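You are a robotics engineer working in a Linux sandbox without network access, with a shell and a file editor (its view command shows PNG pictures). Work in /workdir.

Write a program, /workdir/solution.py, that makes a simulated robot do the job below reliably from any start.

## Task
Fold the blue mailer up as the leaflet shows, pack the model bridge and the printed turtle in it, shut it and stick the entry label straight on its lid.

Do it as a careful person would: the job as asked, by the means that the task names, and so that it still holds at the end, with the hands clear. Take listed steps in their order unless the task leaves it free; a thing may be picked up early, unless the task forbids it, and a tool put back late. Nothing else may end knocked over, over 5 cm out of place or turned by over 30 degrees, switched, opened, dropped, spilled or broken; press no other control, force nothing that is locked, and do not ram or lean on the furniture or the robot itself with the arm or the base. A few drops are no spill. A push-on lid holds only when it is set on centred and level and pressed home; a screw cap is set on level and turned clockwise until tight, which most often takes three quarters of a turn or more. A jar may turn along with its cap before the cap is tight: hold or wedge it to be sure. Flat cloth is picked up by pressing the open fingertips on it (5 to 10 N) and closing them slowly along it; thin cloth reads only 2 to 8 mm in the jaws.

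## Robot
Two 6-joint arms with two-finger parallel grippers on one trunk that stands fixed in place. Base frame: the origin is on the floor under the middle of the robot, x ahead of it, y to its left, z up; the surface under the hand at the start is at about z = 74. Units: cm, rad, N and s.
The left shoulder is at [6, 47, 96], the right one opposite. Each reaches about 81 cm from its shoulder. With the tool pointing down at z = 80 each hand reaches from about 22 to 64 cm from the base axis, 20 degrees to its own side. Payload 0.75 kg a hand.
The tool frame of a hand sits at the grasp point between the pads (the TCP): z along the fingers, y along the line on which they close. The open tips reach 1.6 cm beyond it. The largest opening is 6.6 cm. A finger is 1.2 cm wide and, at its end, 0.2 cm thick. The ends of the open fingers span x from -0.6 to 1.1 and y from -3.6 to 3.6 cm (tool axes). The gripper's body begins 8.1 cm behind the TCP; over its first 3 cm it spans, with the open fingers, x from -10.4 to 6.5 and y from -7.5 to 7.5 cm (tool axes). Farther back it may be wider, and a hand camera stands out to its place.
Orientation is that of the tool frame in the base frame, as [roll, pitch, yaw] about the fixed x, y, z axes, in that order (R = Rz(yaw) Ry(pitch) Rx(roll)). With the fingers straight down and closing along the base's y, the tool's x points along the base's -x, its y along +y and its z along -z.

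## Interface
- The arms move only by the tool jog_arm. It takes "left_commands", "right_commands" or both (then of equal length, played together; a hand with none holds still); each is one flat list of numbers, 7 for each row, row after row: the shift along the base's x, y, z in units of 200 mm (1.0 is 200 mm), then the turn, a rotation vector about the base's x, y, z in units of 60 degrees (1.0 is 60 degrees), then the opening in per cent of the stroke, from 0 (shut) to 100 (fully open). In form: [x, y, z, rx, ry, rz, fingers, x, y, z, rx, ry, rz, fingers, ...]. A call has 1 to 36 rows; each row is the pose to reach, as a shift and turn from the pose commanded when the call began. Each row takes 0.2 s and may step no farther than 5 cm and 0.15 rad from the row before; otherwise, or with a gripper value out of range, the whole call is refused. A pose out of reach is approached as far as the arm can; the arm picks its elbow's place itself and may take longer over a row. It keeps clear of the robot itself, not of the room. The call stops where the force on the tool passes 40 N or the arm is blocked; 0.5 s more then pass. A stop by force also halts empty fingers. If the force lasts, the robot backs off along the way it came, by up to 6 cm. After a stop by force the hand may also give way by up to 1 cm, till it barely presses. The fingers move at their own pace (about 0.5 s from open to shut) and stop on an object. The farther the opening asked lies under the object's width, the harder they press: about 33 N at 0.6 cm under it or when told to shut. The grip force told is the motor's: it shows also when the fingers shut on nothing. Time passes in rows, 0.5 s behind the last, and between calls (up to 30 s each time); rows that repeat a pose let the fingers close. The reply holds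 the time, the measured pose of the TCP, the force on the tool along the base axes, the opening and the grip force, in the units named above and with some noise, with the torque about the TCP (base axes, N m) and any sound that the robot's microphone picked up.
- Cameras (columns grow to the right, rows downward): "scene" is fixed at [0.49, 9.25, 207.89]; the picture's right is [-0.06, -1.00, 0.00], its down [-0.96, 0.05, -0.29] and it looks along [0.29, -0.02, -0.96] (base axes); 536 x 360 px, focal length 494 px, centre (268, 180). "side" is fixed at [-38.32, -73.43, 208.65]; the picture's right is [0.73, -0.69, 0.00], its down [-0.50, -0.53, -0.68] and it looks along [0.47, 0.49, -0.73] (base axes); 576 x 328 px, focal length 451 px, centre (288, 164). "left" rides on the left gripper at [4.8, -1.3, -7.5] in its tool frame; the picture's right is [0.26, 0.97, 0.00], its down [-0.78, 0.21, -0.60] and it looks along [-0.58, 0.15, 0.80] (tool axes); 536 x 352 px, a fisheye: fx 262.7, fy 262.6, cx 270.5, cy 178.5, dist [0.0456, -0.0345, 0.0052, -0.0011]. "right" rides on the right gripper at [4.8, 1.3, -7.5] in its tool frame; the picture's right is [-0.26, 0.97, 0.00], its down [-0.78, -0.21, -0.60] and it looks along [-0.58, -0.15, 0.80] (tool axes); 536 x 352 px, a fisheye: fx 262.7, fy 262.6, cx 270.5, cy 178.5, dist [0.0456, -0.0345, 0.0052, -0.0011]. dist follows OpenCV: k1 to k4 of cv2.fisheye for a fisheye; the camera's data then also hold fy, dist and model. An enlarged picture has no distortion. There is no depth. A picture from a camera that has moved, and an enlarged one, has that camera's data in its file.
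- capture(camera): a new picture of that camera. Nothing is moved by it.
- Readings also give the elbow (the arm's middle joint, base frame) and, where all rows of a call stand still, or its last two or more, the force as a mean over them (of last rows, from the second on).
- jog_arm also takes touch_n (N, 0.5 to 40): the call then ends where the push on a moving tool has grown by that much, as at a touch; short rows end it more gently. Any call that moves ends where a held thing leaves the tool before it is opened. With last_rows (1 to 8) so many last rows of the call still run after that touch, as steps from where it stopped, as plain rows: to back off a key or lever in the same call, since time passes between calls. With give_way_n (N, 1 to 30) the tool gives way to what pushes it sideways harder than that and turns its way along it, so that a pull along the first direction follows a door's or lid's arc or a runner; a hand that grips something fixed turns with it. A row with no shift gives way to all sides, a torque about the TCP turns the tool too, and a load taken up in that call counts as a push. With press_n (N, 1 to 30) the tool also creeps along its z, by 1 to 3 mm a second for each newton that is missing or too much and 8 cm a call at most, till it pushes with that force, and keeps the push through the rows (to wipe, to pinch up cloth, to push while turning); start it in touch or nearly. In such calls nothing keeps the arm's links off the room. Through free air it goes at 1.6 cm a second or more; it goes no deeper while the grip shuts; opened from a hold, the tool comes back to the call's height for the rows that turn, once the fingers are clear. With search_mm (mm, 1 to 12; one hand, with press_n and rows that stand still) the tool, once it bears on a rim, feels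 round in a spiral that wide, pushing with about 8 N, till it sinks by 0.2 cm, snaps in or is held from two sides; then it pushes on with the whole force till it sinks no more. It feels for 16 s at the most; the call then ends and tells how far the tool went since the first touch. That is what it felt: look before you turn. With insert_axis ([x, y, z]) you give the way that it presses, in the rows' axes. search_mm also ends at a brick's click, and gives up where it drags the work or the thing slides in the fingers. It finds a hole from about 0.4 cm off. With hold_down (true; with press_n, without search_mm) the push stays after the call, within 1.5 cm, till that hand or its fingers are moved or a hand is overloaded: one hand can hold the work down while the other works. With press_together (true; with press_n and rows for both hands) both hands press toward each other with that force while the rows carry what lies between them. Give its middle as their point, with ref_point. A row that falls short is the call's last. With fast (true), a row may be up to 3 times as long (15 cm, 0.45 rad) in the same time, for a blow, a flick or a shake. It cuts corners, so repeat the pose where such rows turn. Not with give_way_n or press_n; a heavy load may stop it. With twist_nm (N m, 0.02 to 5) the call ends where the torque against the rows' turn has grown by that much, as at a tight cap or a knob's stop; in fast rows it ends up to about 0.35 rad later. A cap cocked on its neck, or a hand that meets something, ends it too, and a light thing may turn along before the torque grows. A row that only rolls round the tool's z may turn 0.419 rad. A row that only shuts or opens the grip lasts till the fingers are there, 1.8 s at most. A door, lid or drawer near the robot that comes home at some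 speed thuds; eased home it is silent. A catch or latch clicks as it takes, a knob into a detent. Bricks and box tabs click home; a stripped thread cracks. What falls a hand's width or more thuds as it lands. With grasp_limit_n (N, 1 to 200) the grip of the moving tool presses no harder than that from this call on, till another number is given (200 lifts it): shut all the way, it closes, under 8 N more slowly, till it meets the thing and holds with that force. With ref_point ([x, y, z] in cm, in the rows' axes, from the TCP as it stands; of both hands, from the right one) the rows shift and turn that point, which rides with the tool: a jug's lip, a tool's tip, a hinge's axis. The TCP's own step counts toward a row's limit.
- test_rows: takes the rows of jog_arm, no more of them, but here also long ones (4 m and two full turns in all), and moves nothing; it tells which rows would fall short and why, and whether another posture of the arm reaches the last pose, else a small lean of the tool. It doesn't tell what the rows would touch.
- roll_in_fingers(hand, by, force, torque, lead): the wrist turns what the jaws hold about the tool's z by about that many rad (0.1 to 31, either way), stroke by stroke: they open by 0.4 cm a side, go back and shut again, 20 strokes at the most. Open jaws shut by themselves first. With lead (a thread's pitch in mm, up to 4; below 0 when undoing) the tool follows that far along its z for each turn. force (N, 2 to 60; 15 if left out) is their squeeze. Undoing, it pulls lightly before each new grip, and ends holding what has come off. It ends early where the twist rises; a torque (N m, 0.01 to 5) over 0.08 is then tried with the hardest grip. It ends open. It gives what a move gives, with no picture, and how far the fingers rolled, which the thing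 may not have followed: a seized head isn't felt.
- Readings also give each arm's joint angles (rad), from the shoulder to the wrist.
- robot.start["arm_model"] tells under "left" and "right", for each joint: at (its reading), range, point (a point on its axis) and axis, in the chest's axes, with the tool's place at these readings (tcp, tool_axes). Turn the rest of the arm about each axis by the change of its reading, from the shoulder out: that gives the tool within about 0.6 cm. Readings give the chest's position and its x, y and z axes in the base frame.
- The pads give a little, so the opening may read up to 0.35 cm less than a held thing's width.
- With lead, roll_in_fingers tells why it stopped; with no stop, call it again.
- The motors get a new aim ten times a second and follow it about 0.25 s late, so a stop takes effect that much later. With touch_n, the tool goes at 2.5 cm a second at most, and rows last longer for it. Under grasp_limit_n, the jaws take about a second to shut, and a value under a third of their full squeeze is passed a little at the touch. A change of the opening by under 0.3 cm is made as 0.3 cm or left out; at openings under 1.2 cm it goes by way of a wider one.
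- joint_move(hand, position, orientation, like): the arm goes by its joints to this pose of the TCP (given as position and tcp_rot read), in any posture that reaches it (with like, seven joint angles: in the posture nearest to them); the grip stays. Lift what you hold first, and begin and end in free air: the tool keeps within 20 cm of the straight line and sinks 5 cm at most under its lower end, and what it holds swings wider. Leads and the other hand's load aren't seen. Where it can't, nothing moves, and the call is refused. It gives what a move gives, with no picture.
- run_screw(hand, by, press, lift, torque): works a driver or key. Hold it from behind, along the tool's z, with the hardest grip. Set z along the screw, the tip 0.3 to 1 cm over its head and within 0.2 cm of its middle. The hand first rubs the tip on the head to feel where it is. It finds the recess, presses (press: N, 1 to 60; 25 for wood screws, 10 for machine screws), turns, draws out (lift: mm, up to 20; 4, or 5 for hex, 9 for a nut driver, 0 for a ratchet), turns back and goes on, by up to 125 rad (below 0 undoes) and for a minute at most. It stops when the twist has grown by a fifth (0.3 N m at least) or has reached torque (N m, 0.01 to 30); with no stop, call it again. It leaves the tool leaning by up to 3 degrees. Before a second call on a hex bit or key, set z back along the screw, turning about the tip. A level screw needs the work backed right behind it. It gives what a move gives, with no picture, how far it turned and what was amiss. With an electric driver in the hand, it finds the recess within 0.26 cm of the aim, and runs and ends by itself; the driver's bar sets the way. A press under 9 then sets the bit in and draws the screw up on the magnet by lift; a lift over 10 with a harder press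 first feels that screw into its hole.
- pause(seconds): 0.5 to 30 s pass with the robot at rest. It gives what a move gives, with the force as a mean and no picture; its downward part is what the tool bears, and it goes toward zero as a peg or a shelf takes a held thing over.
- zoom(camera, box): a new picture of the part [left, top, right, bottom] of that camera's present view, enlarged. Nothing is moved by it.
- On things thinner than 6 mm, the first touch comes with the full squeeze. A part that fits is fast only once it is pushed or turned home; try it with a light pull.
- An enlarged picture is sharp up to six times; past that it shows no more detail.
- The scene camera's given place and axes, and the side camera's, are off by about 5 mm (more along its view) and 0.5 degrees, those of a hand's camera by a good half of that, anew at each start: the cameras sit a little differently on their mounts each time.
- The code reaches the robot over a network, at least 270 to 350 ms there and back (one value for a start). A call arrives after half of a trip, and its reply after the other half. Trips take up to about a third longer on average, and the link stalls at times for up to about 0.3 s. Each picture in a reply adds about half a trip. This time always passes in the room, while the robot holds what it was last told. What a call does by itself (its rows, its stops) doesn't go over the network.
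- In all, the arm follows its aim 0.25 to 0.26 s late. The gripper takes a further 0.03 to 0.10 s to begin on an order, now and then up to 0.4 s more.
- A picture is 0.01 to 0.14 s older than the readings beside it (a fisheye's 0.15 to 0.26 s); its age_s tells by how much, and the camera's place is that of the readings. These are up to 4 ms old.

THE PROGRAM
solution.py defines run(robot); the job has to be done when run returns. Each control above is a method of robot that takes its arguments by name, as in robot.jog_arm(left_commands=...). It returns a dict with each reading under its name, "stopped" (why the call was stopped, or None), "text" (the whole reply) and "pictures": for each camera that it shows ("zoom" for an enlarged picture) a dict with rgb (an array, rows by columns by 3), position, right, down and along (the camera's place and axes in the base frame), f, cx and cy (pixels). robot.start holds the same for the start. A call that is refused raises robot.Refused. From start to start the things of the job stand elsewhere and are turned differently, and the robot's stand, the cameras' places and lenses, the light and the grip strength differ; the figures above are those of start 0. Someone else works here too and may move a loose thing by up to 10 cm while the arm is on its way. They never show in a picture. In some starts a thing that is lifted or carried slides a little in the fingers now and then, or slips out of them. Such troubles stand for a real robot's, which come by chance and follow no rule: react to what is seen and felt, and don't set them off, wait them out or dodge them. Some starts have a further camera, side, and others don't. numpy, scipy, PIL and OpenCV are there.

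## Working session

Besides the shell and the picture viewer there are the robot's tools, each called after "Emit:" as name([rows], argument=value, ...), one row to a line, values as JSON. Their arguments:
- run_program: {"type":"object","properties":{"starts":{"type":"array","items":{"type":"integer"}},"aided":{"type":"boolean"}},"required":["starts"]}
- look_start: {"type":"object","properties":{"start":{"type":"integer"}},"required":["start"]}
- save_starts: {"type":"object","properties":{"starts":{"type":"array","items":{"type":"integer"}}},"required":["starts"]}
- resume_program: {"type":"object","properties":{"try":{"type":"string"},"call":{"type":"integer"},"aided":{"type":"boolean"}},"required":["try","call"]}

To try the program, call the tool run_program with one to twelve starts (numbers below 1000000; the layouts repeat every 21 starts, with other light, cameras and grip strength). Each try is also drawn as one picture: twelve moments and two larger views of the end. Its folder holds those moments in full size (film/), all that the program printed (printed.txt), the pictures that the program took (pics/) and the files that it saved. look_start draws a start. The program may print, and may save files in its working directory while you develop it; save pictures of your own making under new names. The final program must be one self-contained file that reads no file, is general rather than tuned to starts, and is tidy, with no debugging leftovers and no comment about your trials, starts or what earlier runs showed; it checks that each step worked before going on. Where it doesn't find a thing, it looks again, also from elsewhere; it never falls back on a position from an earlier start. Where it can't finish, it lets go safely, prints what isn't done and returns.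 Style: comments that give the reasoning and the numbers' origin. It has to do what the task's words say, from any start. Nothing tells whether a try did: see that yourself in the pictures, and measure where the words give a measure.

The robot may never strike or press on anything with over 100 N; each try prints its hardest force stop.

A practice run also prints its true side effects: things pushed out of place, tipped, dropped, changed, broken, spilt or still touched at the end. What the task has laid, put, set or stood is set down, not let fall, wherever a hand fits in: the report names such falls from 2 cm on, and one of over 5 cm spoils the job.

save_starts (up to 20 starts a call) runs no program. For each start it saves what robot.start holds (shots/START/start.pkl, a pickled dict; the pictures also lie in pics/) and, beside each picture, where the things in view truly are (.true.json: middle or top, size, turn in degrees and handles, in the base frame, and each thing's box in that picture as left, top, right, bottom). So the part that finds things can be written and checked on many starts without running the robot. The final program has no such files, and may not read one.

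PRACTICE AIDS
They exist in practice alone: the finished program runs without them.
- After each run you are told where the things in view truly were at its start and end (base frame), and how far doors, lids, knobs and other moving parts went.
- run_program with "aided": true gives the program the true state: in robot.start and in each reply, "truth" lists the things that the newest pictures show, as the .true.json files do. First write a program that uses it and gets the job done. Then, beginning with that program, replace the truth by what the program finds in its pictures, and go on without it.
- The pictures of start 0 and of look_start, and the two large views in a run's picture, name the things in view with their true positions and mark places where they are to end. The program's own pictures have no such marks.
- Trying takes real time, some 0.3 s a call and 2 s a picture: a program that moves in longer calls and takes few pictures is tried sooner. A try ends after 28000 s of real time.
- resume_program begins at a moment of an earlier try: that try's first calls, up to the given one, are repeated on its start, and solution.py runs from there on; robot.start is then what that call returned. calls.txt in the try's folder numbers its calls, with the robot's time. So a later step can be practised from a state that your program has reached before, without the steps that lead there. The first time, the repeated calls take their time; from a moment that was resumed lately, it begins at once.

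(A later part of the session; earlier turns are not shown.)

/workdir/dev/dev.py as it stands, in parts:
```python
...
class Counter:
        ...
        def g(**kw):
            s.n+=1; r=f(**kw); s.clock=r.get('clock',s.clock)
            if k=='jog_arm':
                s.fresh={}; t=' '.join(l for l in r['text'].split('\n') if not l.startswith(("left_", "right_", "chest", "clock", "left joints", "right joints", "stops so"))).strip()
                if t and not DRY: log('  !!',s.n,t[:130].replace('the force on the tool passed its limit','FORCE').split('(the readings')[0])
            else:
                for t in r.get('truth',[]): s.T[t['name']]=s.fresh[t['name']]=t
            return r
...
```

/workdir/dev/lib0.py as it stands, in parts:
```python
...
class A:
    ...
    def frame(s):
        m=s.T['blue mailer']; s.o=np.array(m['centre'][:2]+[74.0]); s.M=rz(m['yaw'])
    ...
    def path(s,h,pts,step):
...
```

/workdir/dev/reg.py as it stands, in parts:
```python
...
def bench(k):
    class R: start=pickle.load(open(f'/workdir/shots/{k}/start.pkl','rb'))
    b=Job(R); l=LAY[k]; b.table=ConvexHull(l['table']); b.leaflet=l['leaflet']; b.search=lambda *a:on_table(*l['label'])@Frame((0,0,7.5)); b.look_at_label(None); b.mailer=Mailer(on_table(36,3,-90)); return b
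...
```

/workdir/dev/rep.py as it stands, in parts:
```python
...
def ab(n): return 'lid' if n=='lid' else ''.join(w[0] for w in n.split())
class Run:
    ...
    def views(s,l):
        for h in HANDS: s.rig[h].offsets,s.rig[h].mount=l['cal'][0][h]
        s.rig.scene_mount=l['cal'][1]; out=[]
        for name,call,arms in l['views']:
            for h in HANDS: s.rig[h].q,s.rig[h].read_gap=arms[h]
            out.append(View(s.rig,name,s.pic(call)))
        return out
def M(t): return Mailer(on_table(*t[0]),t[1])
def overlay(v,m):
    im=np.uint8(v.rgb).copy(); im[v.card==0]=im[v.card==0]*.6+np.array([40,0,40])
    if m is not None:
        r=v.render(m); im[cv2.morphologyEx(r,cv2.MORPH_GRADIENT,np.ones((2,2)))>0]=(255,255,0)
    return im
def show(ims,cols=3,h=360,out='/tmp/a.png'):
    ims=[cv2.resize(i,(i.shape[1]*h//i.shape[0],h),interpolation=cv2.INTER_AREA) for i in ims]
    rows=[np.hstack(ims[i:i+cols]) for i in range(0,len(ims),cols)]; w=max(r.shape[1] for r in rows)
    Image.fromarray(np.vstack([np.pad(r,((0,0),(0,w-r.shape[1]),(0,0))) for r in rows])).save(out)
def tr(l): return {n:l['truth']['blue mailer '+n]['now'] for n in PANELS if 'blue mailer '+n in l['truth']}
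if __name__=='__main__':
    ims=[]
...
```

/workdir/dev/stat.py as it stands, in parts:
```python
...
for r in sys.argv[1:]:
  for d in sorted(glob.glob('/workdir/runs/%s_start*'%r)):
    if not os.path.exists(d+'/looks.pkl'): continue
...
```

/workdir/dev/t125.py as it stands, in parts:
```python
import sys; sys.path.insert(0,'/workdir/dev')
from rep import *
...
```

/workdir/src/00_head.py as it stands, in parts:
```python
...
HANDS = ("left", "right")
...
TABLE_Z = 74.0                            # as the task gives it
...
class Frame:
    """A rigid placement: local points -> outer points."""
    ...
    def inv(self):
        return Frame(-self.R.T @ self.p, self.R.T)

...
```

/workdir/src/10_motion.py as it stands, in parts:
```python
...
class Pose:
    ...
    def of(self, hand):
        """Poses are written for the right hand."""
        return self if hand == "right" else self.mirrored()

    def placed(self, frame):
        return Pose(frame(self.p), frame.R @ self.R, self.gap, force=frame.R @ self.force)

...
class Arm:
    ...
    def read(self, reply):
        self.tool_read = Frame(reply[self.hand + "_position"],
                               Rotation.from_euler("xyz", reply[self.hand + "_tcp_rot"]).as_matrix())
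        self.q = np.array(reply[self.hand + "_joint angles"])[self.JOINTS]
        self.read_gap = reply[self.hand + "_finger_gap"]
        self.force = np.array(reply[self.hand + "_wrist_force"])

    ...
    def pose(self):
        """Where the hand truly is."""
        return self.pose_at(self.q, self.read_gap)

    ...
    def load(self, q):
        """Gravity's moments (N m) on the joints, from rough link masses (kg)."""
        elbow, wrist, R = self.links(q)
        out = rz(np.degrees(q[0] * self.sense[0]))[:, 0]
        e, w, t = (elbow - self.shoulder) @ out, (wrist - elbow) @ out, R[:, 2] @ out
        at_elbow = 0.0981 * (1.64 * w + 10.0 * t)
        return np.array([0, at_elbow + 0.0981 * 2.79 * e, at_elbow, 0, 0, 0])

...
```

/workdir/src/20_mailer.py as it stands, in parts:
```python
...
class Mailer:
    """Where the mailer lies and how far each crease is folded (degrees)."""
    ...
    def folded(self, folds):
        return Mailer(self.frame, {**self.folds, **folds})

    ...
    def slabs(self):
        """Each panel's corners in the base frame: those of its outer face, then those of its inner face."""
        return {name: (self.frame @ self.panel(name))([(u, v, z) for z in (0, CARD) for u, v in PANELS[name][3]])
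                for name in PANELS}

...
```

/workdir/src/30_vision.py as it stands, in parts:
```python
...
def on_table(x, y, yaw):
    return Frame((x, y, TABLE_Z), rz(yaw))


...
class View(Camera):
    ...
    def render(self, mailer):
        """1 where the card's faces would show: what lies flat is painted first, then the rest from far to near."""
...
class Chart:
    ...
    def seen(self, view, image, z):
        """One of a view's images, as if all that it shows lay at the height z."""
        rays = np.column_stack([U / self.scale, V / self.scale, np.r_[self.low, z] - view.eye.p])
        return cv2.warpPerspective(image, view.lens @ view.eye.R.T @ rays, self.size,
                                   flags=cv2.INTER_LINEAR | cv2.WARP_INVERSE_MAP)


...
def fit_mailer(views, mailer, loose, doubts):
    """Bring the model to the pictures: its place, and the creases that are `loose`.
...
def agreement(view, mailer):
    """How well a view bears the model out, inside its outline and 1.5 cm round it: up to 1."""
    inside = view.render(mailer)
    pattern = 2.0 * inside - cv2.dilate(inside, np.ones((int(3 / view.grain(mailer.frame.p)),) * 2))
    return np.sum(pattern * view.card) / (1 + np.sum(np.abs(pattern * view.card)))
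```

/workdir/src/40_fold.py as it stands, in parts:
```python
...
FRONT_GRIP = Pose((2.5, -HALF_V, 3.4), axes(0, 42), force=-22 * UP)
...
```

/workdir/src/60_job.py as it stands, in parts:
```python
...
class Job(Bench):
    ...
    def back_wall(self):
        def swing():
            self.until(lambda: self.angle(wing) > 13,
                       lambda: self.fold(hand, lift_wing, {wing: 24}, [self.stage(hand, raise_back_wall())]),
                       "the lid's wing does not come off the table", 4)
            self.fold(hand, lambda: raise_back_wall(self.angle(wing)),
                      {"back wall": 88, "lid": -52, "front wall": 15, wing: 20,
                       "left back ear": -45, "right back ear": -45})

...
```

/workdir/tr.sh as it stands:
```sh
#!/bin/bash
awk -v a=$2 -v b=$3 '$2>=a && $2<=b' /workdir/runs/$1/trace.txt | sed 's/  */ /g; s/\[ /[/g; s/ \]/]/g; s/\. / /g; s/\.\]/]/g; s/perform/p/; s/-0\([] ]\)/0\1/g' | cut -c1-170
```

View /tmp/a.png

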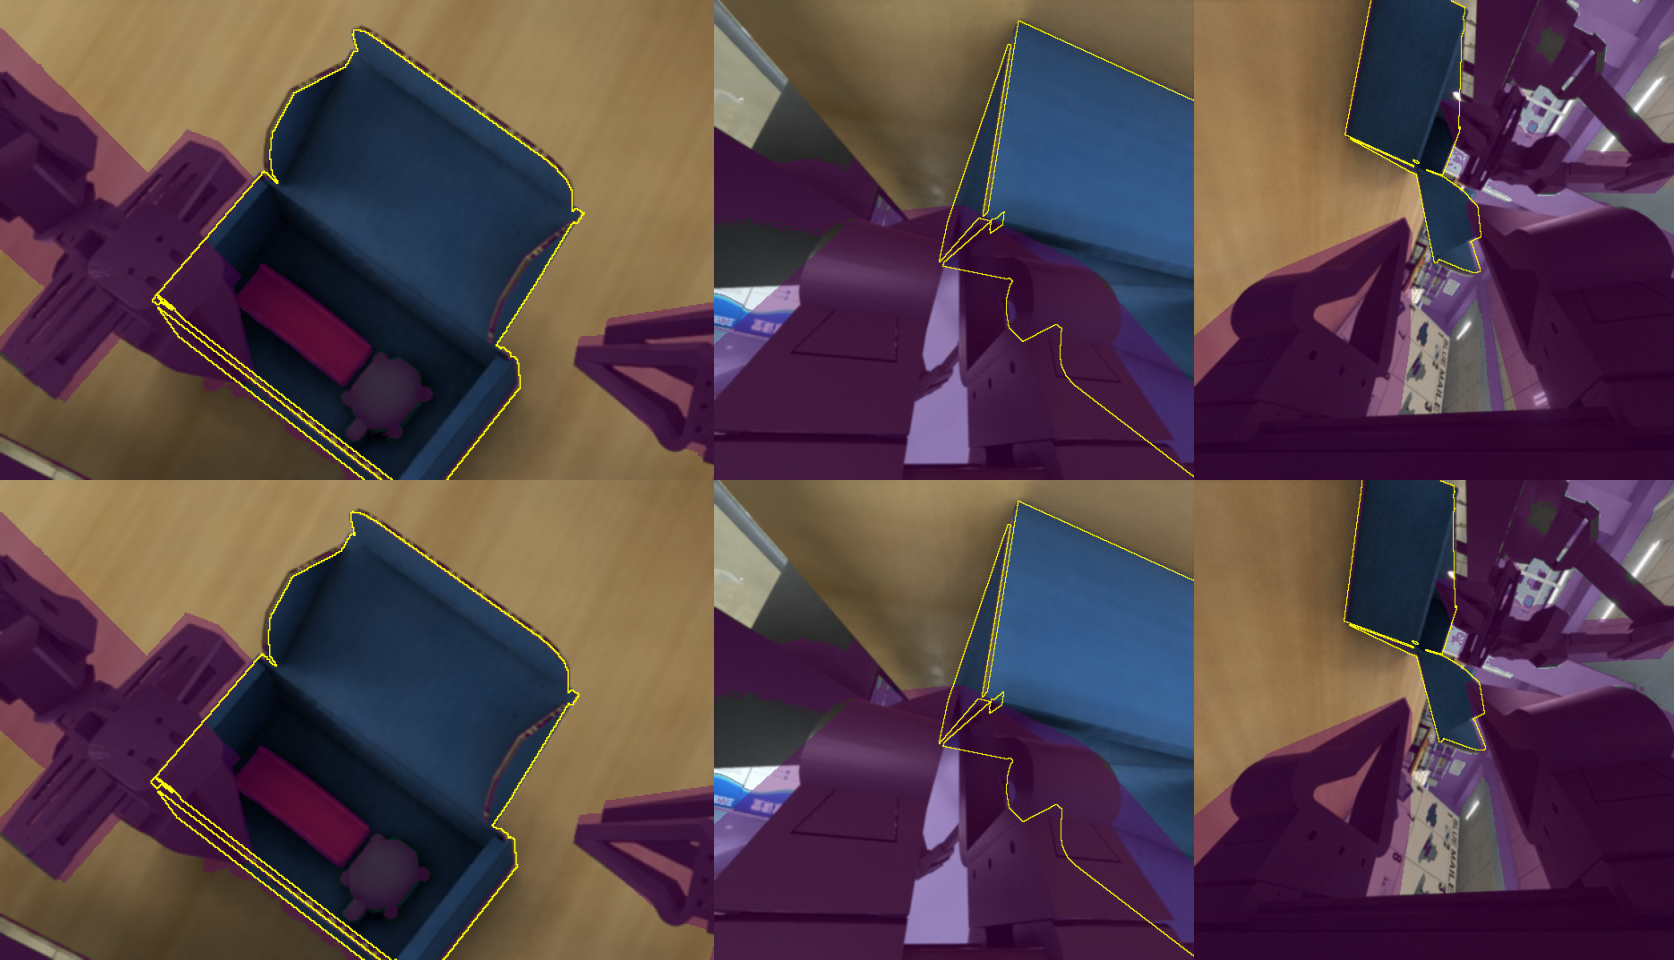

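```bash
cd /workdir && export OMP_NUM_THREADS=1
cat > dev/bench.py <<'E'
import sys; sys.path.insert(0,'/workdir/dev')
from rep import *
import rep
def holder(r,l,g):
    for h in HANDS:
        a=r.rig[h]
        if a.read_gap<1 and np.linalg.norm(a.pose.p-FRONT_GRIP.of(h).placed(g.frame).p)<3: return h
def fit2(views, mailer, loose, doubts, slack=1.5):
    hands=[v for v in views if v.name in HANDS]; eyes=[v.eye for v in hands]; n=3+len(loose)
    def model(x):
        for v,e,d in zip(hands,eyes,x[n:].reshape(-1,3)): v.eye=Frame(e.p+d,e.R)
        return Mailer(on_table(*x[:3]), {**mailer.folds, **dict(zip(loose, x[3:]))})
    def differences(x, blur):
        guess, parts = model(x), []
        for view, (known, blue), grain in zip(views, evidence, grains):
            shrink = min(1, grain / blur)
            fine = view.render(guess) * known - blue
            coarse = cv2.resize(fine, None, fx=shrink, fy=shrink, interpolation=cv2.INTER_AREA)
            parts.append(cv2.GaussianBlur(coarse, (0, 0), 1).ravel())
        return np.concatenate(parts)
    def scan():
        for name, (low, high) in doubts.items():
            i = 3 + loose.index(name)
            tries = [np.r_[x[:i], angle, x[i + 1:]] for angle in (x[i], *range(low, high + 1, 5))]
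            costs = [np.sum(differences(t, 0.25) ** 2) + 0.01 * abs(t[i] - mailer.folds[name])
                     + 100 * max(0, TABLE_Z - 0.4 - model(t).slabs[name][:, 2].min()) for t in tries]
            x[i] = expected[i] = tries[np.argmin(costs)][i]
    evidence = [(np.abs(view.card), np.maximum(view.card, 0)) for view in views]; grains=[v.grain(mailer.frame.p) for v in views]
    expected = np.array([*mailer.frame.p[:2], mailer.frame.yaw, *(mailer.folds[name] for name in loose)]+[0]*3*len(hands))
    levers = np.array([1, 1, 4] + [5 if name == "lid" else 9 for name in loose]+[1]*3*len(hands))
    x = expected.copy()
    for blur in (1.2, 1.0, 0.6, 0.5, 0.3, 0.2, 0.2):
        trust = np.array([0.1] * 3 + [0.4] * len(loose)+[slack/blur]*3*len(hands))
        if blur in (1.2, 0.5): scan()
        nudges = np.diag(levers) * blur / 2
        slopes = np.array([(differences(x + d, blur) - differences(x - d, blur)) / blur for d in nudges])
        pull = slopes @ differences(x, blur) + trust ** 2 * (x - expected) / levers
        x -= levers * np.clip(np.linalg.solve(slopes @ slopes.T + np.diag(trust ** 2), pull), -2 * blur, 2 * blur)
    m=model(x); m.shifts=x[n:]
    for v,e in zip(hands,eyes): v.eye=e
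    return m
def nohold(vs,g,loose,h): return [v for v in vs if v.name!=h],g.folded({'front wall':90}) if h else g,[n for n in loose if not(h and n=='front wall')]
VAR={'1':lambda vs,g,lo,d,h: fit_mailer(*nohold(vs,g,lo,h),d) if h else None,
     '2':lambda vs,g,lo,d,h: fit2(*nohold(vs,g,lo,h),d),
     'n':lambda vs,g,lo,d,h: fit_mailer(*nohold(vs,g,lo,h),d)}
def one(a):
    d,var=a; r=Run(d); out=[]; seen=set()
    for i,l in enumerate(r.looks):
        c=l['views'][-1][1]
        if not l['doubts'] or any(c-k in seen for k in range(5)): seen|={c} if l['doubts'] else set(); continue
        seen.add(c); vs=r.views(l); g=M(l['guess']); h=holder(r,l,g); t=time.time()
        f=(VAR[var](vs,g,l['loose'],l['doubts'],h) if var!='0' else None) or M(l['fit']); m=l['truth'].get('blue mailer'); e=None
        if m and l['K']: e=(Frame(*l['K'])@on_table(*m['centre'][:2],m['yaw'])).inv()@f.frame; e=(*e.p[:2],e.yaw)
        out.append(dict(run=d,call=c,h=h,fit=f.folds,guess=g.folds,true=tr(l),doubts=l['doubts'],loose=l['loose'],e=e,a=agreement(vs[0],f),t=time.time()-t,sh=getattr(f,'shifts',None)))
    return out
def report(var):
    R=pickle.load(open('/tmp/bench_%s.pkl'%var,'rb')); S=collections.defaultdict(list); print('=== variant',var,len(R),'time %.1f'%np.mean([r['t'] for r in R]),'agree',np.percentile([r['a'] for r in R],[1,5,50]).round(3))
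    E=np.abs([r['e'] for r in R if r['e']]); print('place |e| 50/95/99',np.percentile(E,[50,95,99],axis=0).round(2).tolist())
    for r in R:
        for n in r['doubts']:
            k=(ab(n.replace('left ','').replace('right ','')),int(round(r['guess'][n]/10)*10)); t=r['true'].get(n,91.5 if k==('lid',90) and r['a']>.93 else None)
            if t is not None and k[1]>0: S[k].append((r['fit'][n]-t,t,r['run'].replace('_start','/'),r['call']))
    for k,v in sorted(S.items()):
        e=np.array([x[0] for x in v]); w=sorted(v,key=lambda x:-abs(x[0]))[:2]
        print('%-12s n%3d'%(k[0]+str(k[1]),len(v)),np.percentile(e,[0,5,50,95,100]).round().astype(int),' '.join('%s:%d(%+.0f/%.0f)'%(x[2],x[3],x[0],x[1]) for x in w))
if __name__=='__main__':
    import multiprocessing as mp
    ds=[d.split('/')[-1] for r in('106','110','113','116','122') for d in sorted(glob.glob('/workdir/runs/%s_start*'%r))]
    for var in sys.argv[1:]:
        if var[0]!='r':
            with mp.Pool(2) as p: pickle.dump(sum(p.map(one,[(d,var) for d in ds],1),[]),open('/tmp/bench_%s.pkl'%var,'wb'))
        report(var.lstrip('r'))
E
time python3 dev/bench.py 0 1 2
```

```text
=== variant 0 927 time 0.0 agree [0.88 0.96 0.98]
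place |e| 50/95/99 [[0.07, 0.11, 0.35], [0.22, 0.36, 0.97], [0.32, 0.83, 1.49]]
be90         n115 [-4 -2  0  2  4] 116/97:185(+4/91) 106/45:224(-4/90)
bw90         n157 [-4 -1  0  1  2] 110/72:303(-4/91) 110/72:359(-3/90)
fe90         n103 [-91  -5   1   7  12] 122/126:175(-91/90) 122/126:202(-88/93)
fw20         n 51 [-5 -4 -1  2  3] 116/110:176(-5/15) 116/112:112(-4/15)
fw80         n 51 [-3 -2 -1  0  0] 113/87:149(-3/86) 110/77:150(-2/86)
iw20         n104 [-6 -1  5 15 24] 110/72:324(+24/7) 110/72:256(+16/9)
iw90         n106 [-43 -20   0   9  23] 106/47:489(-43/90) 116/113:267(-38/90)
lid90        n 53 [-11  -7   0  39  48] 116/113:502(+48/-2) 116/108:551(+46/-1)
lw20         n139 [-11  -3   0   3   4] 110/65:73(-11/20) 116/107:73(-10/25)
lw90         n105 [-28  -2   0   2   4] 110/70:497(-28/24) 110/70:508(-27/24)
ow40         n 46 [-3 -3 -1  0  6] 110/77:272(+6/45) 116/108:274(-3/45)
ow90         n106 [-1  0  1  3  3] 122/125:305(+3/90) 110/68:393(+3/90)
tf60         n 48 [-3 -2 -1  1  3] 116/98:475(-3/57) 116/115:449(+3/53)
wt90         n106 [-56 -14   9  27  36] 110/74:321(-56/87) 110/74:360(-55/91)
=== variant 1 927 time 0.4 agree [0.9  0.96 0.98]
place |e| 50/95/99 [[0.07, 0.09, 0.35], [0.25, 0.3, 0.96], [0.44, 0.72, 1.76]]
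be90         n115 [-3 -3  0  3  4] 116/107:162(+4/93) 106/60:172(+3/90)
bw90         n157 [-4 -1  0  1  2] 110/72:303(-4/91) 110/72:359(-3/90)
fe90         n103 [-8 -4  1  6 11] 113/83:204(+11/88) 116/112:230(+10/86)
fw20         n 51 [-5 -4 -1  2  3] 116/110:176(-5/15) 116/112:112(-4/15)
fw80         n 51 [-3 -2 -1  0  0] 113/87:149(-3/86) 110/77:150(-2/86)
iw20         n104 [-5 -1  4 14 25] 110/72:324(+25/7) 110/72:256(+19/9)
iw90         n106 [-43 -20   0   9  23] 106/47:489(-43/90) 116/113:267(-38/90)
lid90        n 53 [-11  -7   0  39  48] 116/113:502(+48/-2) 116/108:551(+46/-1)
lw20         n139 [-11  -2   0   3   4] 110/65:73(-11/20) 116/107:73(-10/25)
lw90         n105 [-32  -3   0   1   5] 110/70:519(-32/24) 110/70:508(-32/24)
ow40         n 46 [-2 -2  0  1  6] 110/77:272(+6/45) 106/51:268(-2/44)
ow90         n106 [-1  0  1  3  3] 122/125:305(+3/90) 110/68:393(+3/90)
tf60         n 48 [-4 -3 -1  1  2] 116/112:477(-4/55) 110/63:438(-3/56)
wt90         n106 [-56 -14   9  27  36] 110/74:321(-56/87) 110/74:360(-55/91)
Still running in the background as job /tmp/bash_jobs.1000/5cb05e83d839 (pid 26622).
```

View /workdir/runs/121_start126/film.png

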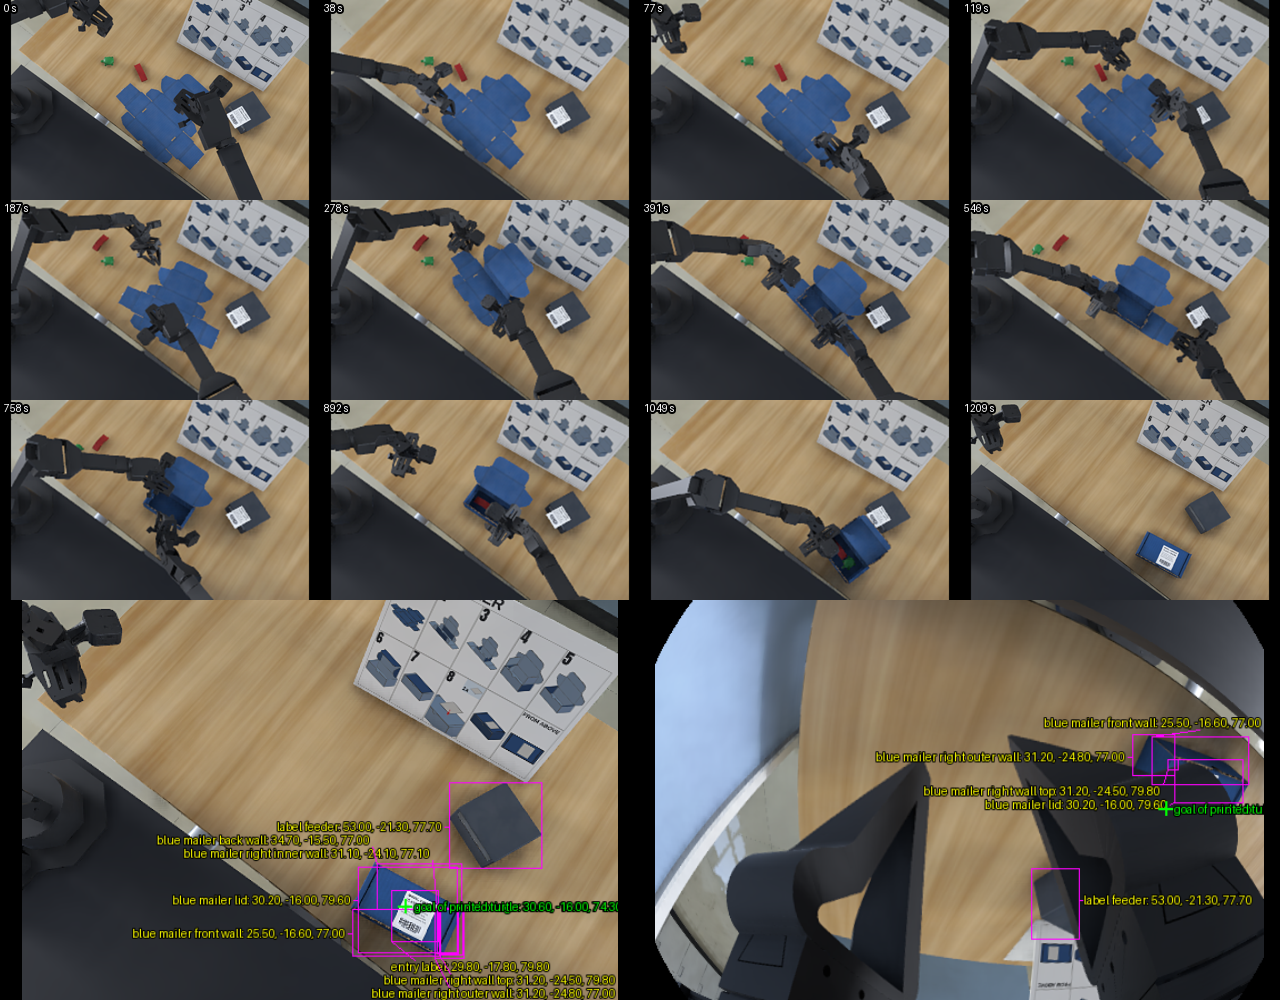

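```bash
cd /workdir; cat runs/121_start126/printed.txt; for d in runs/121_start*; do echo $d $(wc -l < $d/calls.txt) $(grep -c Once $d/printed.txt); done; grep -v -E 's (jog_arm|zoom)$' runs/121_start126/calls.txt | head
```

```text
The mailer is folded, packed, shut and labelled.
runs/121_start116 590 0
runs/121_start117 504 0
runs/121_start118 541 0
runs/121_start119 572 0
runs/121_start120 567 0
runs/121_start121 519 0
runs/121_start122 530 0
runs/121_start123 549 0
runs/121_start124 529 0
runs/121_start125 484 0
runs/121_start126 524 0
```

```bash
tail -16 /tmp/bash_jobs.1000/5cb05e83d839/stdout; cd /workdir; python3 - <<'E'
import pickle,numpy as np
np.set_printoptions(suppress=True,precision=2,linewidth=200)
for v in '12':
    R=pickle.load(open('/tmp/bench_%s.pkl'%v,'rb'))
    print(v,' '.join('%.0f/%s'%(r['fit']['lid'],'%.0f'%r['true']['lid'] if 'lid' in r['true'] else '')+('(a%.2f)'%r['a'] if r['a']<.94 else '') for r in R if 'lid' in r['doubts'] and r['guess']['lid']>80))
S=np.array([r['sh'][:3] for r in R if len(r['sh'])]); print(np.percentile(S,[1,5,50,95,99],axis=0))
E
```

```text
=== variant 2 927 time 1.0 agree [0.93 0.97 0.99]
place |e| 50/95/99 [[0.06, 0.08, 0.33], [0.18, 0.26, 1.05], [0.34, 0.66, 2.21]]
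be90         n115 [-4 -2 -1  2  3] 113/84:154(-4/81) 113/90:156(-3/93)
bw90         n157 [-4 -1  0  1  2] 110/72:303(-4/91) 116/114:315(-2/82)
fe90         n103 [-11  -6   0   3   6] 116/110:276(-11/87) 110/73:189(-11/86)
fw20         n 51 [-3 -2  0  3  3] 113/81:96(+3/15) 116/108:126(-3/16)
fw80         n 51 [-1 -1  0  0  1] 116/110:227(-1/84) 122/126:127(-1/86)
iw20         n104 [-3 -1  4 13 21] 110/72:324(+21/7) 110/72:256(+18/9)
iw90         n106 [-29 -20   0  12  22] 116/96:365(-29/88) 110/68:459(-24/87)
lid90        n 53 [-11  -7   0  40  50] 116/113:502(+50/-2) 116/108:551(+47/-1)
lw20         n139 [-3 -1  1  2  3] 122/119:467(-3/24) 110/68:178(+3/19)
lw90         n105 [-5 -2  0  1  3] 116/113:462(-5/90) 110/70:497(-4/24)
ow40         n 46 [-3 -2  0  1  6] 110/77:272(+6/45) 116/108:274(-3/45)
ow90         n106 [0 0 1 3 4] 116/114:315(+4/52) 106/61:335(+3/90)
tf60         n 48 [-14 -13  -3   0   1] 113/95:488(-14/55) 113/80:444(-14/58)
wt90         n106 [-60 -28   7  26  34] 116/113:267(-60/89) 110/68:393(-60/90)
1 91/ 90/ 93/ 93/ 93/ 91/ 91/ 91/ 103/ 90/ 91/ 91/ 91/ 93/ 91/ 90/ 92/ 91/ 92/ 95/ 91/ 91/ 91/ 92/ 91/ 99/ 91/ 89/ 92/ 66/(a0.80) 91/(a0.26) 103/(a0.72) 87/ 91/ 97/ 31/-5(a0.25) 80/78(a0.92) 108/92 46/-1(a0.30) 94/92 91/92 42/-1(a0.51) 15/-1(a0.18) 33/-3(a0.56) 92/91 46/-2(a0.04) 94/92 93/92 91/92 91/92 97/92 86/92 81/92 82/92 81/92 107/92
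2 91/ 90/ 93/ 93/ 93/ 91/ 91/ 91/ 103/ 90/ 91/ 91/ 91/ 93/ 91/ 90/ 92/ 91/ 92/ 95/ 91/ 91/ 91/ 92/ 91/ 99/ 91/ 89/ 92/ 66/(a0.80) 91/(a0.26) 103/(a0.72) 87/ 91/ 97/ 34/-5(a0.25) 80/78 111/92 46/-1(a0.31) 87/92 91/92 40/-1(a0.51) 15/-1(a0.18) 34/-3(a0.55) 92/91 48/-2(a0.04) 104/92 91/92 91/92 91/92 94/92 86/92 82/92 81/92 81/92 92/92
[[-0.31 -0.25 -0.36]
 [-0.2  -0.14 -0.21]
 [-0.03  0.01 -0.01]
 [ 0.16  0.18  0.23]
 [ 0.24  0.32  0.32]]
```

```bash
cd /workdir && export OMP_NUM_THREADS=1; cat > dev/tlid.py <<'E'
import sys; sys.path.insert(0,'/workdir/dev')
from bench import *
R=pickle.load(open('/tmp/bench_2.pkl','rb')); ims=[]
for b in R:
    if 'lid' in b['doubts'] and b['guess']['lid']>80 and b['true'].get('lid',0)>60:
        r=Run(b['run']); l=r.at(b['call']); vs=r.views(l); g=M(l['guess'])
        f=fit2(vs,g,[],{}); vs[1].eye=Frame(vs[1].eye.p+f.shifts[:3],vs[1].eye.R)
        print(b['run'],b['call'],round(b['true']['lid']),l['loose'],f.frame.inv()(vs[1].eye.p))
        for v in vs:
            c=[]
            for a in range(65,111,5):
                s=min(1,v.grain(f.frame.p)/.25); fine=v.render(f.folded({'lid':a}))*np.abs(v.card)-np.maximum(v.card,0)
                c.append(np.sum(cv2.GaussianBlur(cv2.resize(fine,None,fx=s,fy=s,interpolation=cv2.INTER_AREA),(0,0),1)**2))
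            print('   ',v.name[0],np.round(np.array(c)-min(c),1))
        if b['true']['lid']<85 or b['call']==518: ims+=[np.uint8(vs[0].rgb),np.uint8(vs[1].rgb[60:330,170:440]),overlay(vs[1],f)[60:330,170:440]]
show(ims,h=480)
E
python3 dev/tlid.py
```

```text
116_start106 559 78 ['lid'] [-19.63  -3.78  12.02]
    s [181.8 162.5 124.5  71.1   0.    0.    0.    0.    0.    0. ]
    l [96.8 81.5 50.   0.  27.7 63.6 63.6 63.3 62.8 62.7]
116_start107 513 92 ['lid'] [-19.33  -2.89  12.52]
    s [21.3 22.1 21.4 17.7  0.   0.   0.1  0.9  1.3  0. ]
    l [375.2 277.3 160.1  96.3  15.5   0.1   0.1   0.    0.    0.1]
116_start108 573 92 ['lid'] [-19.88  -2.94  12.28]
    s [21.  19.5 18.1 17.1  0.   0.   0.3  2.1  2.5  0. ]
    l [264.  209.8 153.6  95.3  13.8   0.    0.8   0.8   0.8   0.8]
116_start109 531 92 ['lid'] [-19.66  -3.15  12.32]
    s [182.  161.5 121.3  74.4   0.    0.    0.    0.    0.    0. ]
    l [358.9 284.1 171.8  87.3  14.5   0.    0.    0.    0.    0. ]
116_start112 562 91 ['lid'] [-19.31  -3.92  12.39]
    s [111.9 107.8  91.1  60.2   0.    0.    0.    0.    0.    0. ]
    l [322.8 273.7 194.4 106.5  12.    0.    0.    0.    0.2   0.4]
116_start113 524 92 ['lid'] [-19.18  -2.93  12.13]
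    s [81.9 65.  42.3 25.2  0.   0.   0.   0.   0.   0. ]
    l [149.4 119.   83.5  56.2   5.5   0.1   0.1   0.    0.    0. ]
116_start114 582 92 ['lid'] [-19.74  -3.02  11.96]
    s [21.3 19.1 16.7 15.   0.   0.   4.1 14.3  0.   0. ]
    l [301.4 239.8 152.3  93.3  16.7   0.    0.    0.    0.    0. ]
116_start115 513 92 ['lid'] [-19.73  -3.57  11.93]
    s [186.9 172.9 138.2  94.    0.    0.    0.    0.    0.    0. ]
    l [340.5 299.9 200.   94.   16.1   0.    0.    0.    0.    0. ]
116_start96 519 92 ['lid'] [-19.26  -3.06  12.38]
    s [169.8 148.7 110.6  65.1   0.    0.    0.    0.    0.    0. ]
    l [279.3 246.1 168.8  91.2  14.9   0.    0.    0.    0.    0. ]
116_start97 473 92 ['lid'] [-19.16  -2.85  12.45]
    s [14.8 14.1 13.5 12.1  0.   0.   0.1  1.6  2.   0. ]
    l [371.4 271.5 167.3 101.9  15.    0.2   0.2   0.    0.    0. ]
116_start98 542 92 ['lid'] [-19.11  -2.93  11.68]
    s [32.5 39.  35.3 24.5  0.   0.   0.   0.   0.   0. ]
    l [53.3 11.9 16.4 24.8  0.   0.   0.   0.   0.   0. ]
122_start119 518 92 ['lid'] [-19.86  -3.49  12.33]
    s [55.8 61.6 51.4 35.4  0.   0.   0.   0.   0.   0. ]
    l [141.3 102.9  58.8  19.4   0.    0.6   0.6   0.5   0.5   0.4]
122_start119 535 92 ['lid'] [-19.66  -3.44  12.42]
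    s [53.7 59.5 51.3 34.4  0.   0.   0.   0.   0.   0. ]
    l [147.  100.9  54.1  16.7   0.    1.1   1.1   1.1   1.1   1.1]
122_start119 552 92 ['lid'] [-19.65  -3.44  12.28]
    s [53.5 57.5 54.8 34.7  0.   0.   0.   0.   0.   0. ]
    l [133.8  93.1  48.8  14.6   0.    0.4   0.4   0.4   0.4   0.4]
122_start125 480 92 ['lid'] [-19.57  -2.87  11.72]
    s [25.  26.2 23.6 19.7  0.   0.   0.   0.   0.   0. ]
    l [262.9 228.7 182.1 113.6  18.7   0.    0.    0.    0.    0. ]
```

View /tmp/a.png

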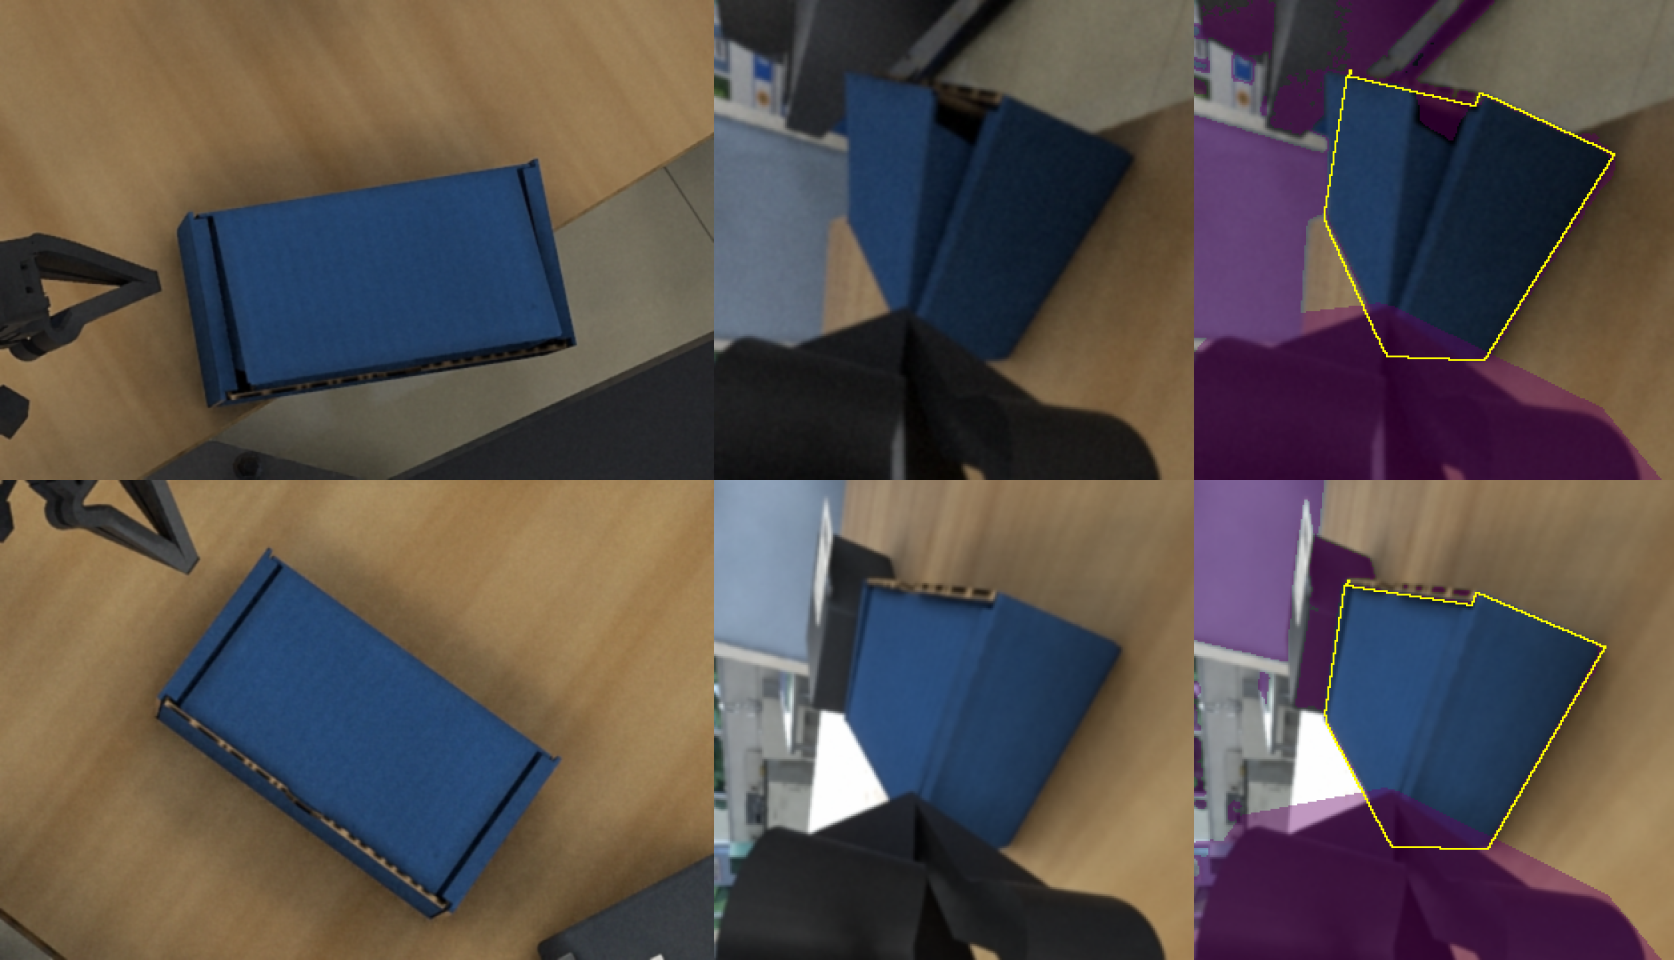

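```bash
cd /workdir && export OMP_NUM_THREADS=1; cat > dev/tt.py <<'E'
import sys; sys.path.insert(0,'/workdir/dev')
from bench import *
ims=[]
for a in sys.argv[1:]:
    n,c=a.split(':'); r=Run(n.replace('/','_start')); l=r.at(int(c)); vs=r.views(l); g=M(l['guess']); h=holder(r,l,g); vs,g,lo=nohold(vs,g,l['loose'],h)
    print(a,{ab(k):(round(g.folds[k]),tr(l).get(k)) for k in lo},l['doubts'])
    for sl in (100,6,3,1.5):
        f=fit2(vs,g,lo,l['doubts'],sl); print('  ',sl,{ab(k):round(f.folds[k]) for k in lo},f.shifts,'%.3f'%agreement(vs[0],f))
    vs[1].eye=Frame(vs[1].eye.p+f.shifts[:3],vs[1].eye.R); ims+=[overlay(v,f) for v in vs[:2]]
show(ims,cols=4,h=380)
E
python3 dev/tt.py 113/95:488 113/80:444 110/72:324 116/110:276
```

```text
113/95:488 {'lid': (-45, None), 'tf': (56, 55.3), 'llw': (91, None)} {'tuck flap': (-20, 81), 'lid': (-79, -20)}
   100 {'lid': -57, 'tf': 55, 'llw': 91} [-0.  0.  0.] 0.989
   6 {'lid': -57, 'tf': 54, 'llw': 91} [-0.02  0.01  0.01] 0.988
   3 {'lid': -56, 'tf': 54, 'llw': 90} [-0.05  0.03  0.02] 0.987
   1.5 {'lid': -53, 'tf': 41, 'llw': 91} [-0.62  0.14  0.13] 0.952
113/80:444 {'lid': (-45, None), 'tf': (56, 57.9), 'llw': (89, None)} {'tuck flap': (-20, 81), 'lid': (-77, -20)}
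   100 {'lid': -55, 'tf': 56, 'llw': 90} [0. 0. 0.] 0.976
   6 {'lid': -55, 'tf': 56, 'llw': 89} [0.07 0.03 0.08] 0.980
   3 {'lid': -56, 'tf': 56, 'llw': 89} [0.12 0.01 0.21] 0.983
   1.5 {'lid': -53, 'tf': 44, 'llw': 89} [-0.34  0.31  0.23] 0.953
110/72:324 {'bw': (90, 90.9), 'lid': (-58, -53.0), 'lfe': (107, 86.3), 'lbe': (92, None), 'liw': (20, 6.8)} {'left inner wall': (-20, 45)}
   100 {'bw': 90, 'lid': -55, 'lfe': 105, 'lbe': 102, 'liw': 32} [-0.  0. -0.] 0.918
   6 {'bw': 90, 'lid': -58, 'lfe': 99, 'lbe': 97, 'liw': 30} [-0.07  0.08 -0.13] 0.935
   3 {'bw': 90, 'lid': -57, 'lfe': 99, 'lbe': 94, 'liw': 29} [-0.13  0.18 -0.19] 0.947
   1.5 {'bw': 90, 'lid': -59, 'lfe': 102, 'lbe': 93, 'liw': 28} [-0.17  0.29 -0.17] 0.949
116/110:276 {'bw': (83, 82.8), 'lid': (-57, None), 'lfe': (88, 87.3), 'lbe': (88, 89.1), 'rbe': (-46, -43.2)} {'left front ear': (-19, 113)}
   100 {'bw': 80, 'lid': -37, 'lfe': 79, 'lbe': 85, 'rbe': -50} [ 0.  0. -0.] 0.933
   6 {'bw': 80, 'lid': -37, 'lfe': 78, 'lbe': 84, 'rbe': -50} [ 0.09  0.14 -0.13] 0.949
   3 {'bw': 79, 'lid': -37, 'lfe': 75, 'lbe': 83, 'rbe': -49} [ 0.13  0.34 -0.18] 0.958
   1.5 {'bw': 80, 'lid': -38, 'lfe': 76, 'lbe': 82, 'rbe': -47} [ 0.24  0.5  -0.19] 0.959
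```

View /tmp/a.png

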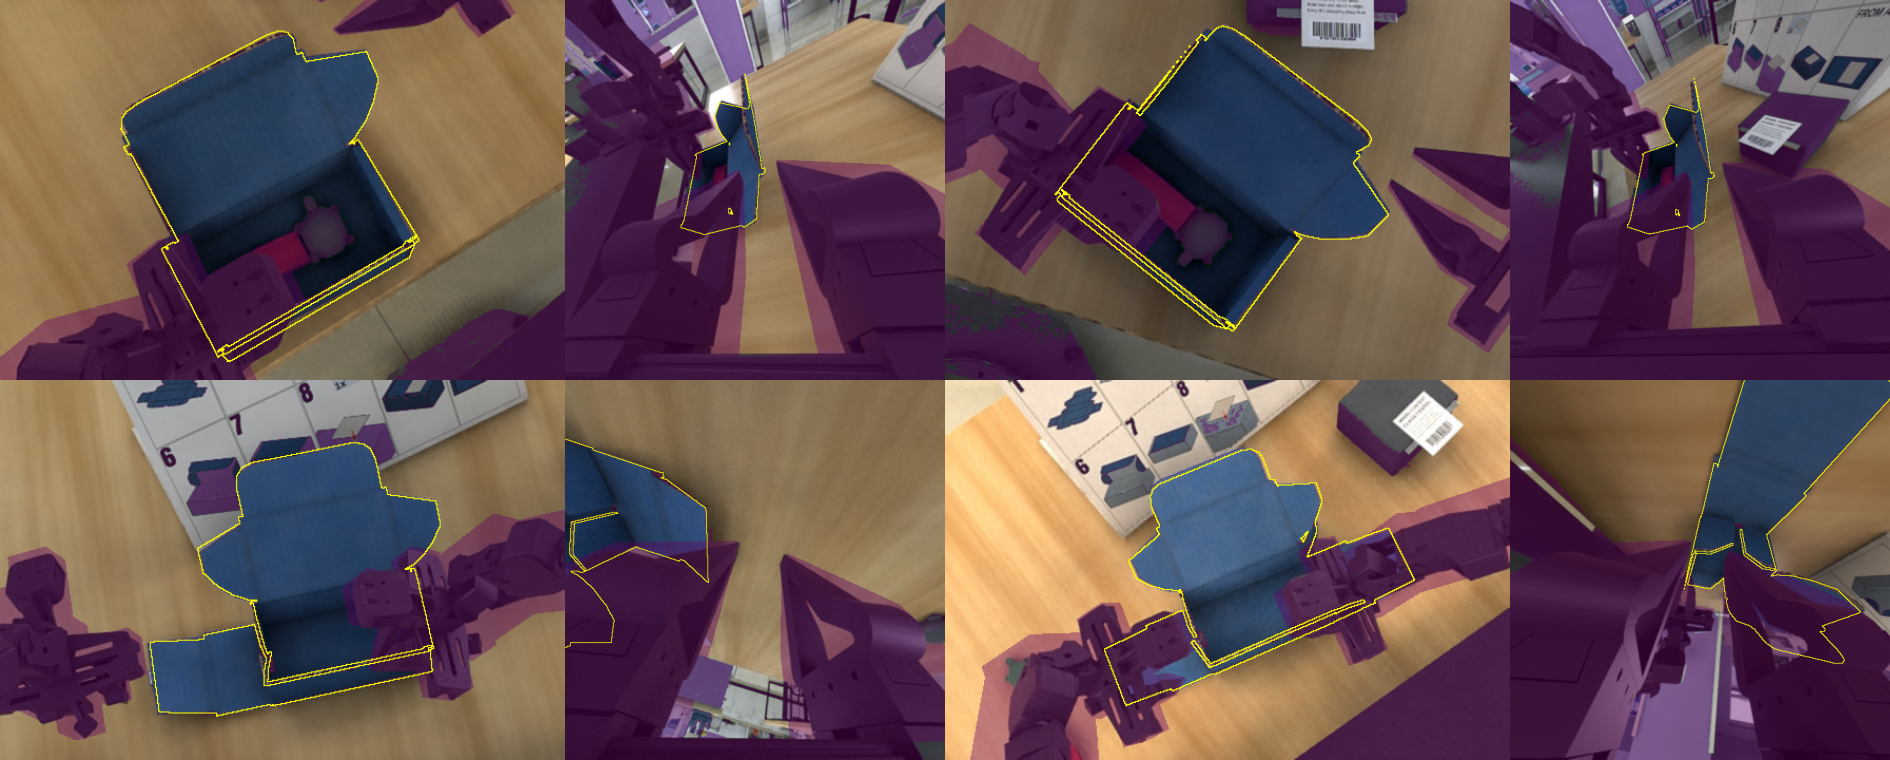

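```bash
cd /workdir && export OMP_NUM_THREADS=1; python3 - <<'E'
s=open('dev/bench.py').read()
s=s.replace("     'n':","     '3':lambda vs,g,lo,d,h: fit2(*nohold(vs,g,lo,h),d,3),\n     '4':lambda vs,g,lo,d,h: fit2(*nohold(vs,g,lo,h),d,2,0.6),\n     'n':")
s=s.replace("slack=1.5):","slack=1.5,w=1):").replace("parts.append(cv2.GaussianBlur(coarse, (0, 0), 1).ravel())","parts.append(cv2.GaussianBlur(coarse, (0, 0), 1).ravel()*(w if view.name in HANDS else 1))")
open('dev/bench.py','w').write(s)
E
python3 dev/bench.py 3 4 > /tmp/b34.txt 2>&1; cat /tmp/b34.txt
```

```text
Still running in the background as job /tmp/bash_jobs.1000/3ea63ef64e53 (pid 26847).
```

```bash
cd /workdir; for d in runs/116_start* runs/122_start*; do echo -n "${d#*start}: "; grep -E 'perform.* r \[ ?-2\. +-3\.3 +6\.1\]' $d/trace.txt | sed 's/.*| r//; s/  */ /g; s/\[-2. -3.3 6.1\]//' | tr '\n' ';'; echo; done
```

```text
106: 
107: 
108: 
109: 
110: 
112: 
113: 
114: 
115: 
96: 
97: 
98: 
119: 
125: 
126: 
```

```bash
cat /tmp/b34.txt; cd /workdir; for d in runs/116_start* runs/122_start*; do echo -n "${d#*start}: "; ./tr.sh ${d#runs/} 0 9999 | grep -E 'r \[-2 -3\.3 6\.1\]' | sed 's/.*r \[-2 -3.3 6.1\]//; s/ g.*//' | tr '\n' ';'; echo; done
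```

```text
=== variant 3 927 time 1.0 agree [0.91 0.97 0.99]
place |e| 50/95/99 [[0.06, 0.08, 0.33], [0.18, 0.28, 1.0], [0.31, 0.64, 1.79]]
be90         n115 [-4 -2  0  2  3] 110/70:166(-4/92) 122/126:165(-4/90)
bw90         n157 [-4 -1  0  1  2] 110/72:303(-4/91) 110/72:359(-3/90)
fe90         n103 [-12  -6   0   4   7] 116/110:276(-12/87) 110/73:189(-9/86)
fw20         n 51 [-4 -3  0  2  3] 116/108:126(-4/16) 113/87:125(-3/15)
fw80         n 51 [-1 -1  0  0  1] 122/126:127(-1/86) 113/84:127(-1/85)
iw20         n104 [-4  0  5 14 22] 110/72:324(+22/7) 106/51:257(+17/8)
iw90         n106 [-73 -19   0   8  18] 116/113:267(-73/90) 113/89:408(-22/107)
lid90        n 53 [-11  -6   0  40  49] 116/113:502(+49/-2) 116/108:551(+47/-1)
lw20         n139 [-2 -1  0  2  3] 116/109:107(+3/17) 116/114:98(+3/20)
lw90         n105 [-32  -2   0   1   3] 110/70:519(-32/24) 110/70:497(-5/24)
ow40         n 46 [-2 -2  0  0  6] 110/77:272(+6/45) 116/108:274(-2/45)
ow90         n106 [0 0 1 3 4] 116/114:315(+4/52) 122/125:305(+3/90)
tf60         n 48 [-5 -4 -2  1  1] 116/112:477(-5/55) 113/82:432(-4/55)
wt90         n106 [-54 -12  10  27  38] 110/74:321(-54/87) 113/95:322(-52/89)
=== variant 4 927 time 1.0 agree [0.94 0.97 0.99]
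place |e| 50/95/99 [[0.06, 0.07, 0.32], [0.17, 0.26, 0.96], [0.33, 0.52, 1.49]]
be90         n115 [-3 -2 -1  1  2] 113/84:154(-3/81) 122/126:165(-3/90)
bw90         n157 [-5 -1  0  1  2] 110/72:303(-5/91) 110/72:359(-3/90)
fe90         n103 [-9 -5  0  3  5] 116/110:276(-9/87) 110/73:189(-8/86)
fw20         n 51 [-4 -4 -1  2  2] 116/108:126(-4/16) 113/87:125(-4/15)
fw80         n 51 [-2 -1 -1  0  1] 116/110:227(-2/84) 122/126:127(-1/86)
iw20         n104 [-4 -1  4 14 21] 110/72:324(+21/7) 106/51:257(+17/8)
iw90         n106 [-62 -15   1   7  17] 116/113:267(-62/90) 116/96:365(-28/88)
lid90        n 53 [-10  -6   0  38  46] 116/108:551(+46/-1) 116/110:643(+46/-1)
lw20         n139 [-2 -1  0  2  3] 116/114:98(+3/20) 116/110:133(+3/21)
lw90         n105 [-5 -1  0  1  2] 110/70:519(-5/24) 110/70:508(-5/24)
ow40         n 46 [-3 -2  0  0  6] 110/77:272(+6/45) 110/72:273(-3/45)
ow90         n106 [0 0 1 3 3] 110/68:393(+3/90) 116/114:315(+3/52)
tf60         n 48 [-5 -3 -2  1  2] 116/112:477(-5/55) 110/71:433(-3/56)
wt90         n106 [-58  -7   5  28  35] 110/74:360(-58/91) 113/89:408(+35/72)
106: 
107: 
108: 
109: 
110: 
112: 
113: 
114: 
115: 
96: 
97: 
98: 
119: 
125: 
126: 
```

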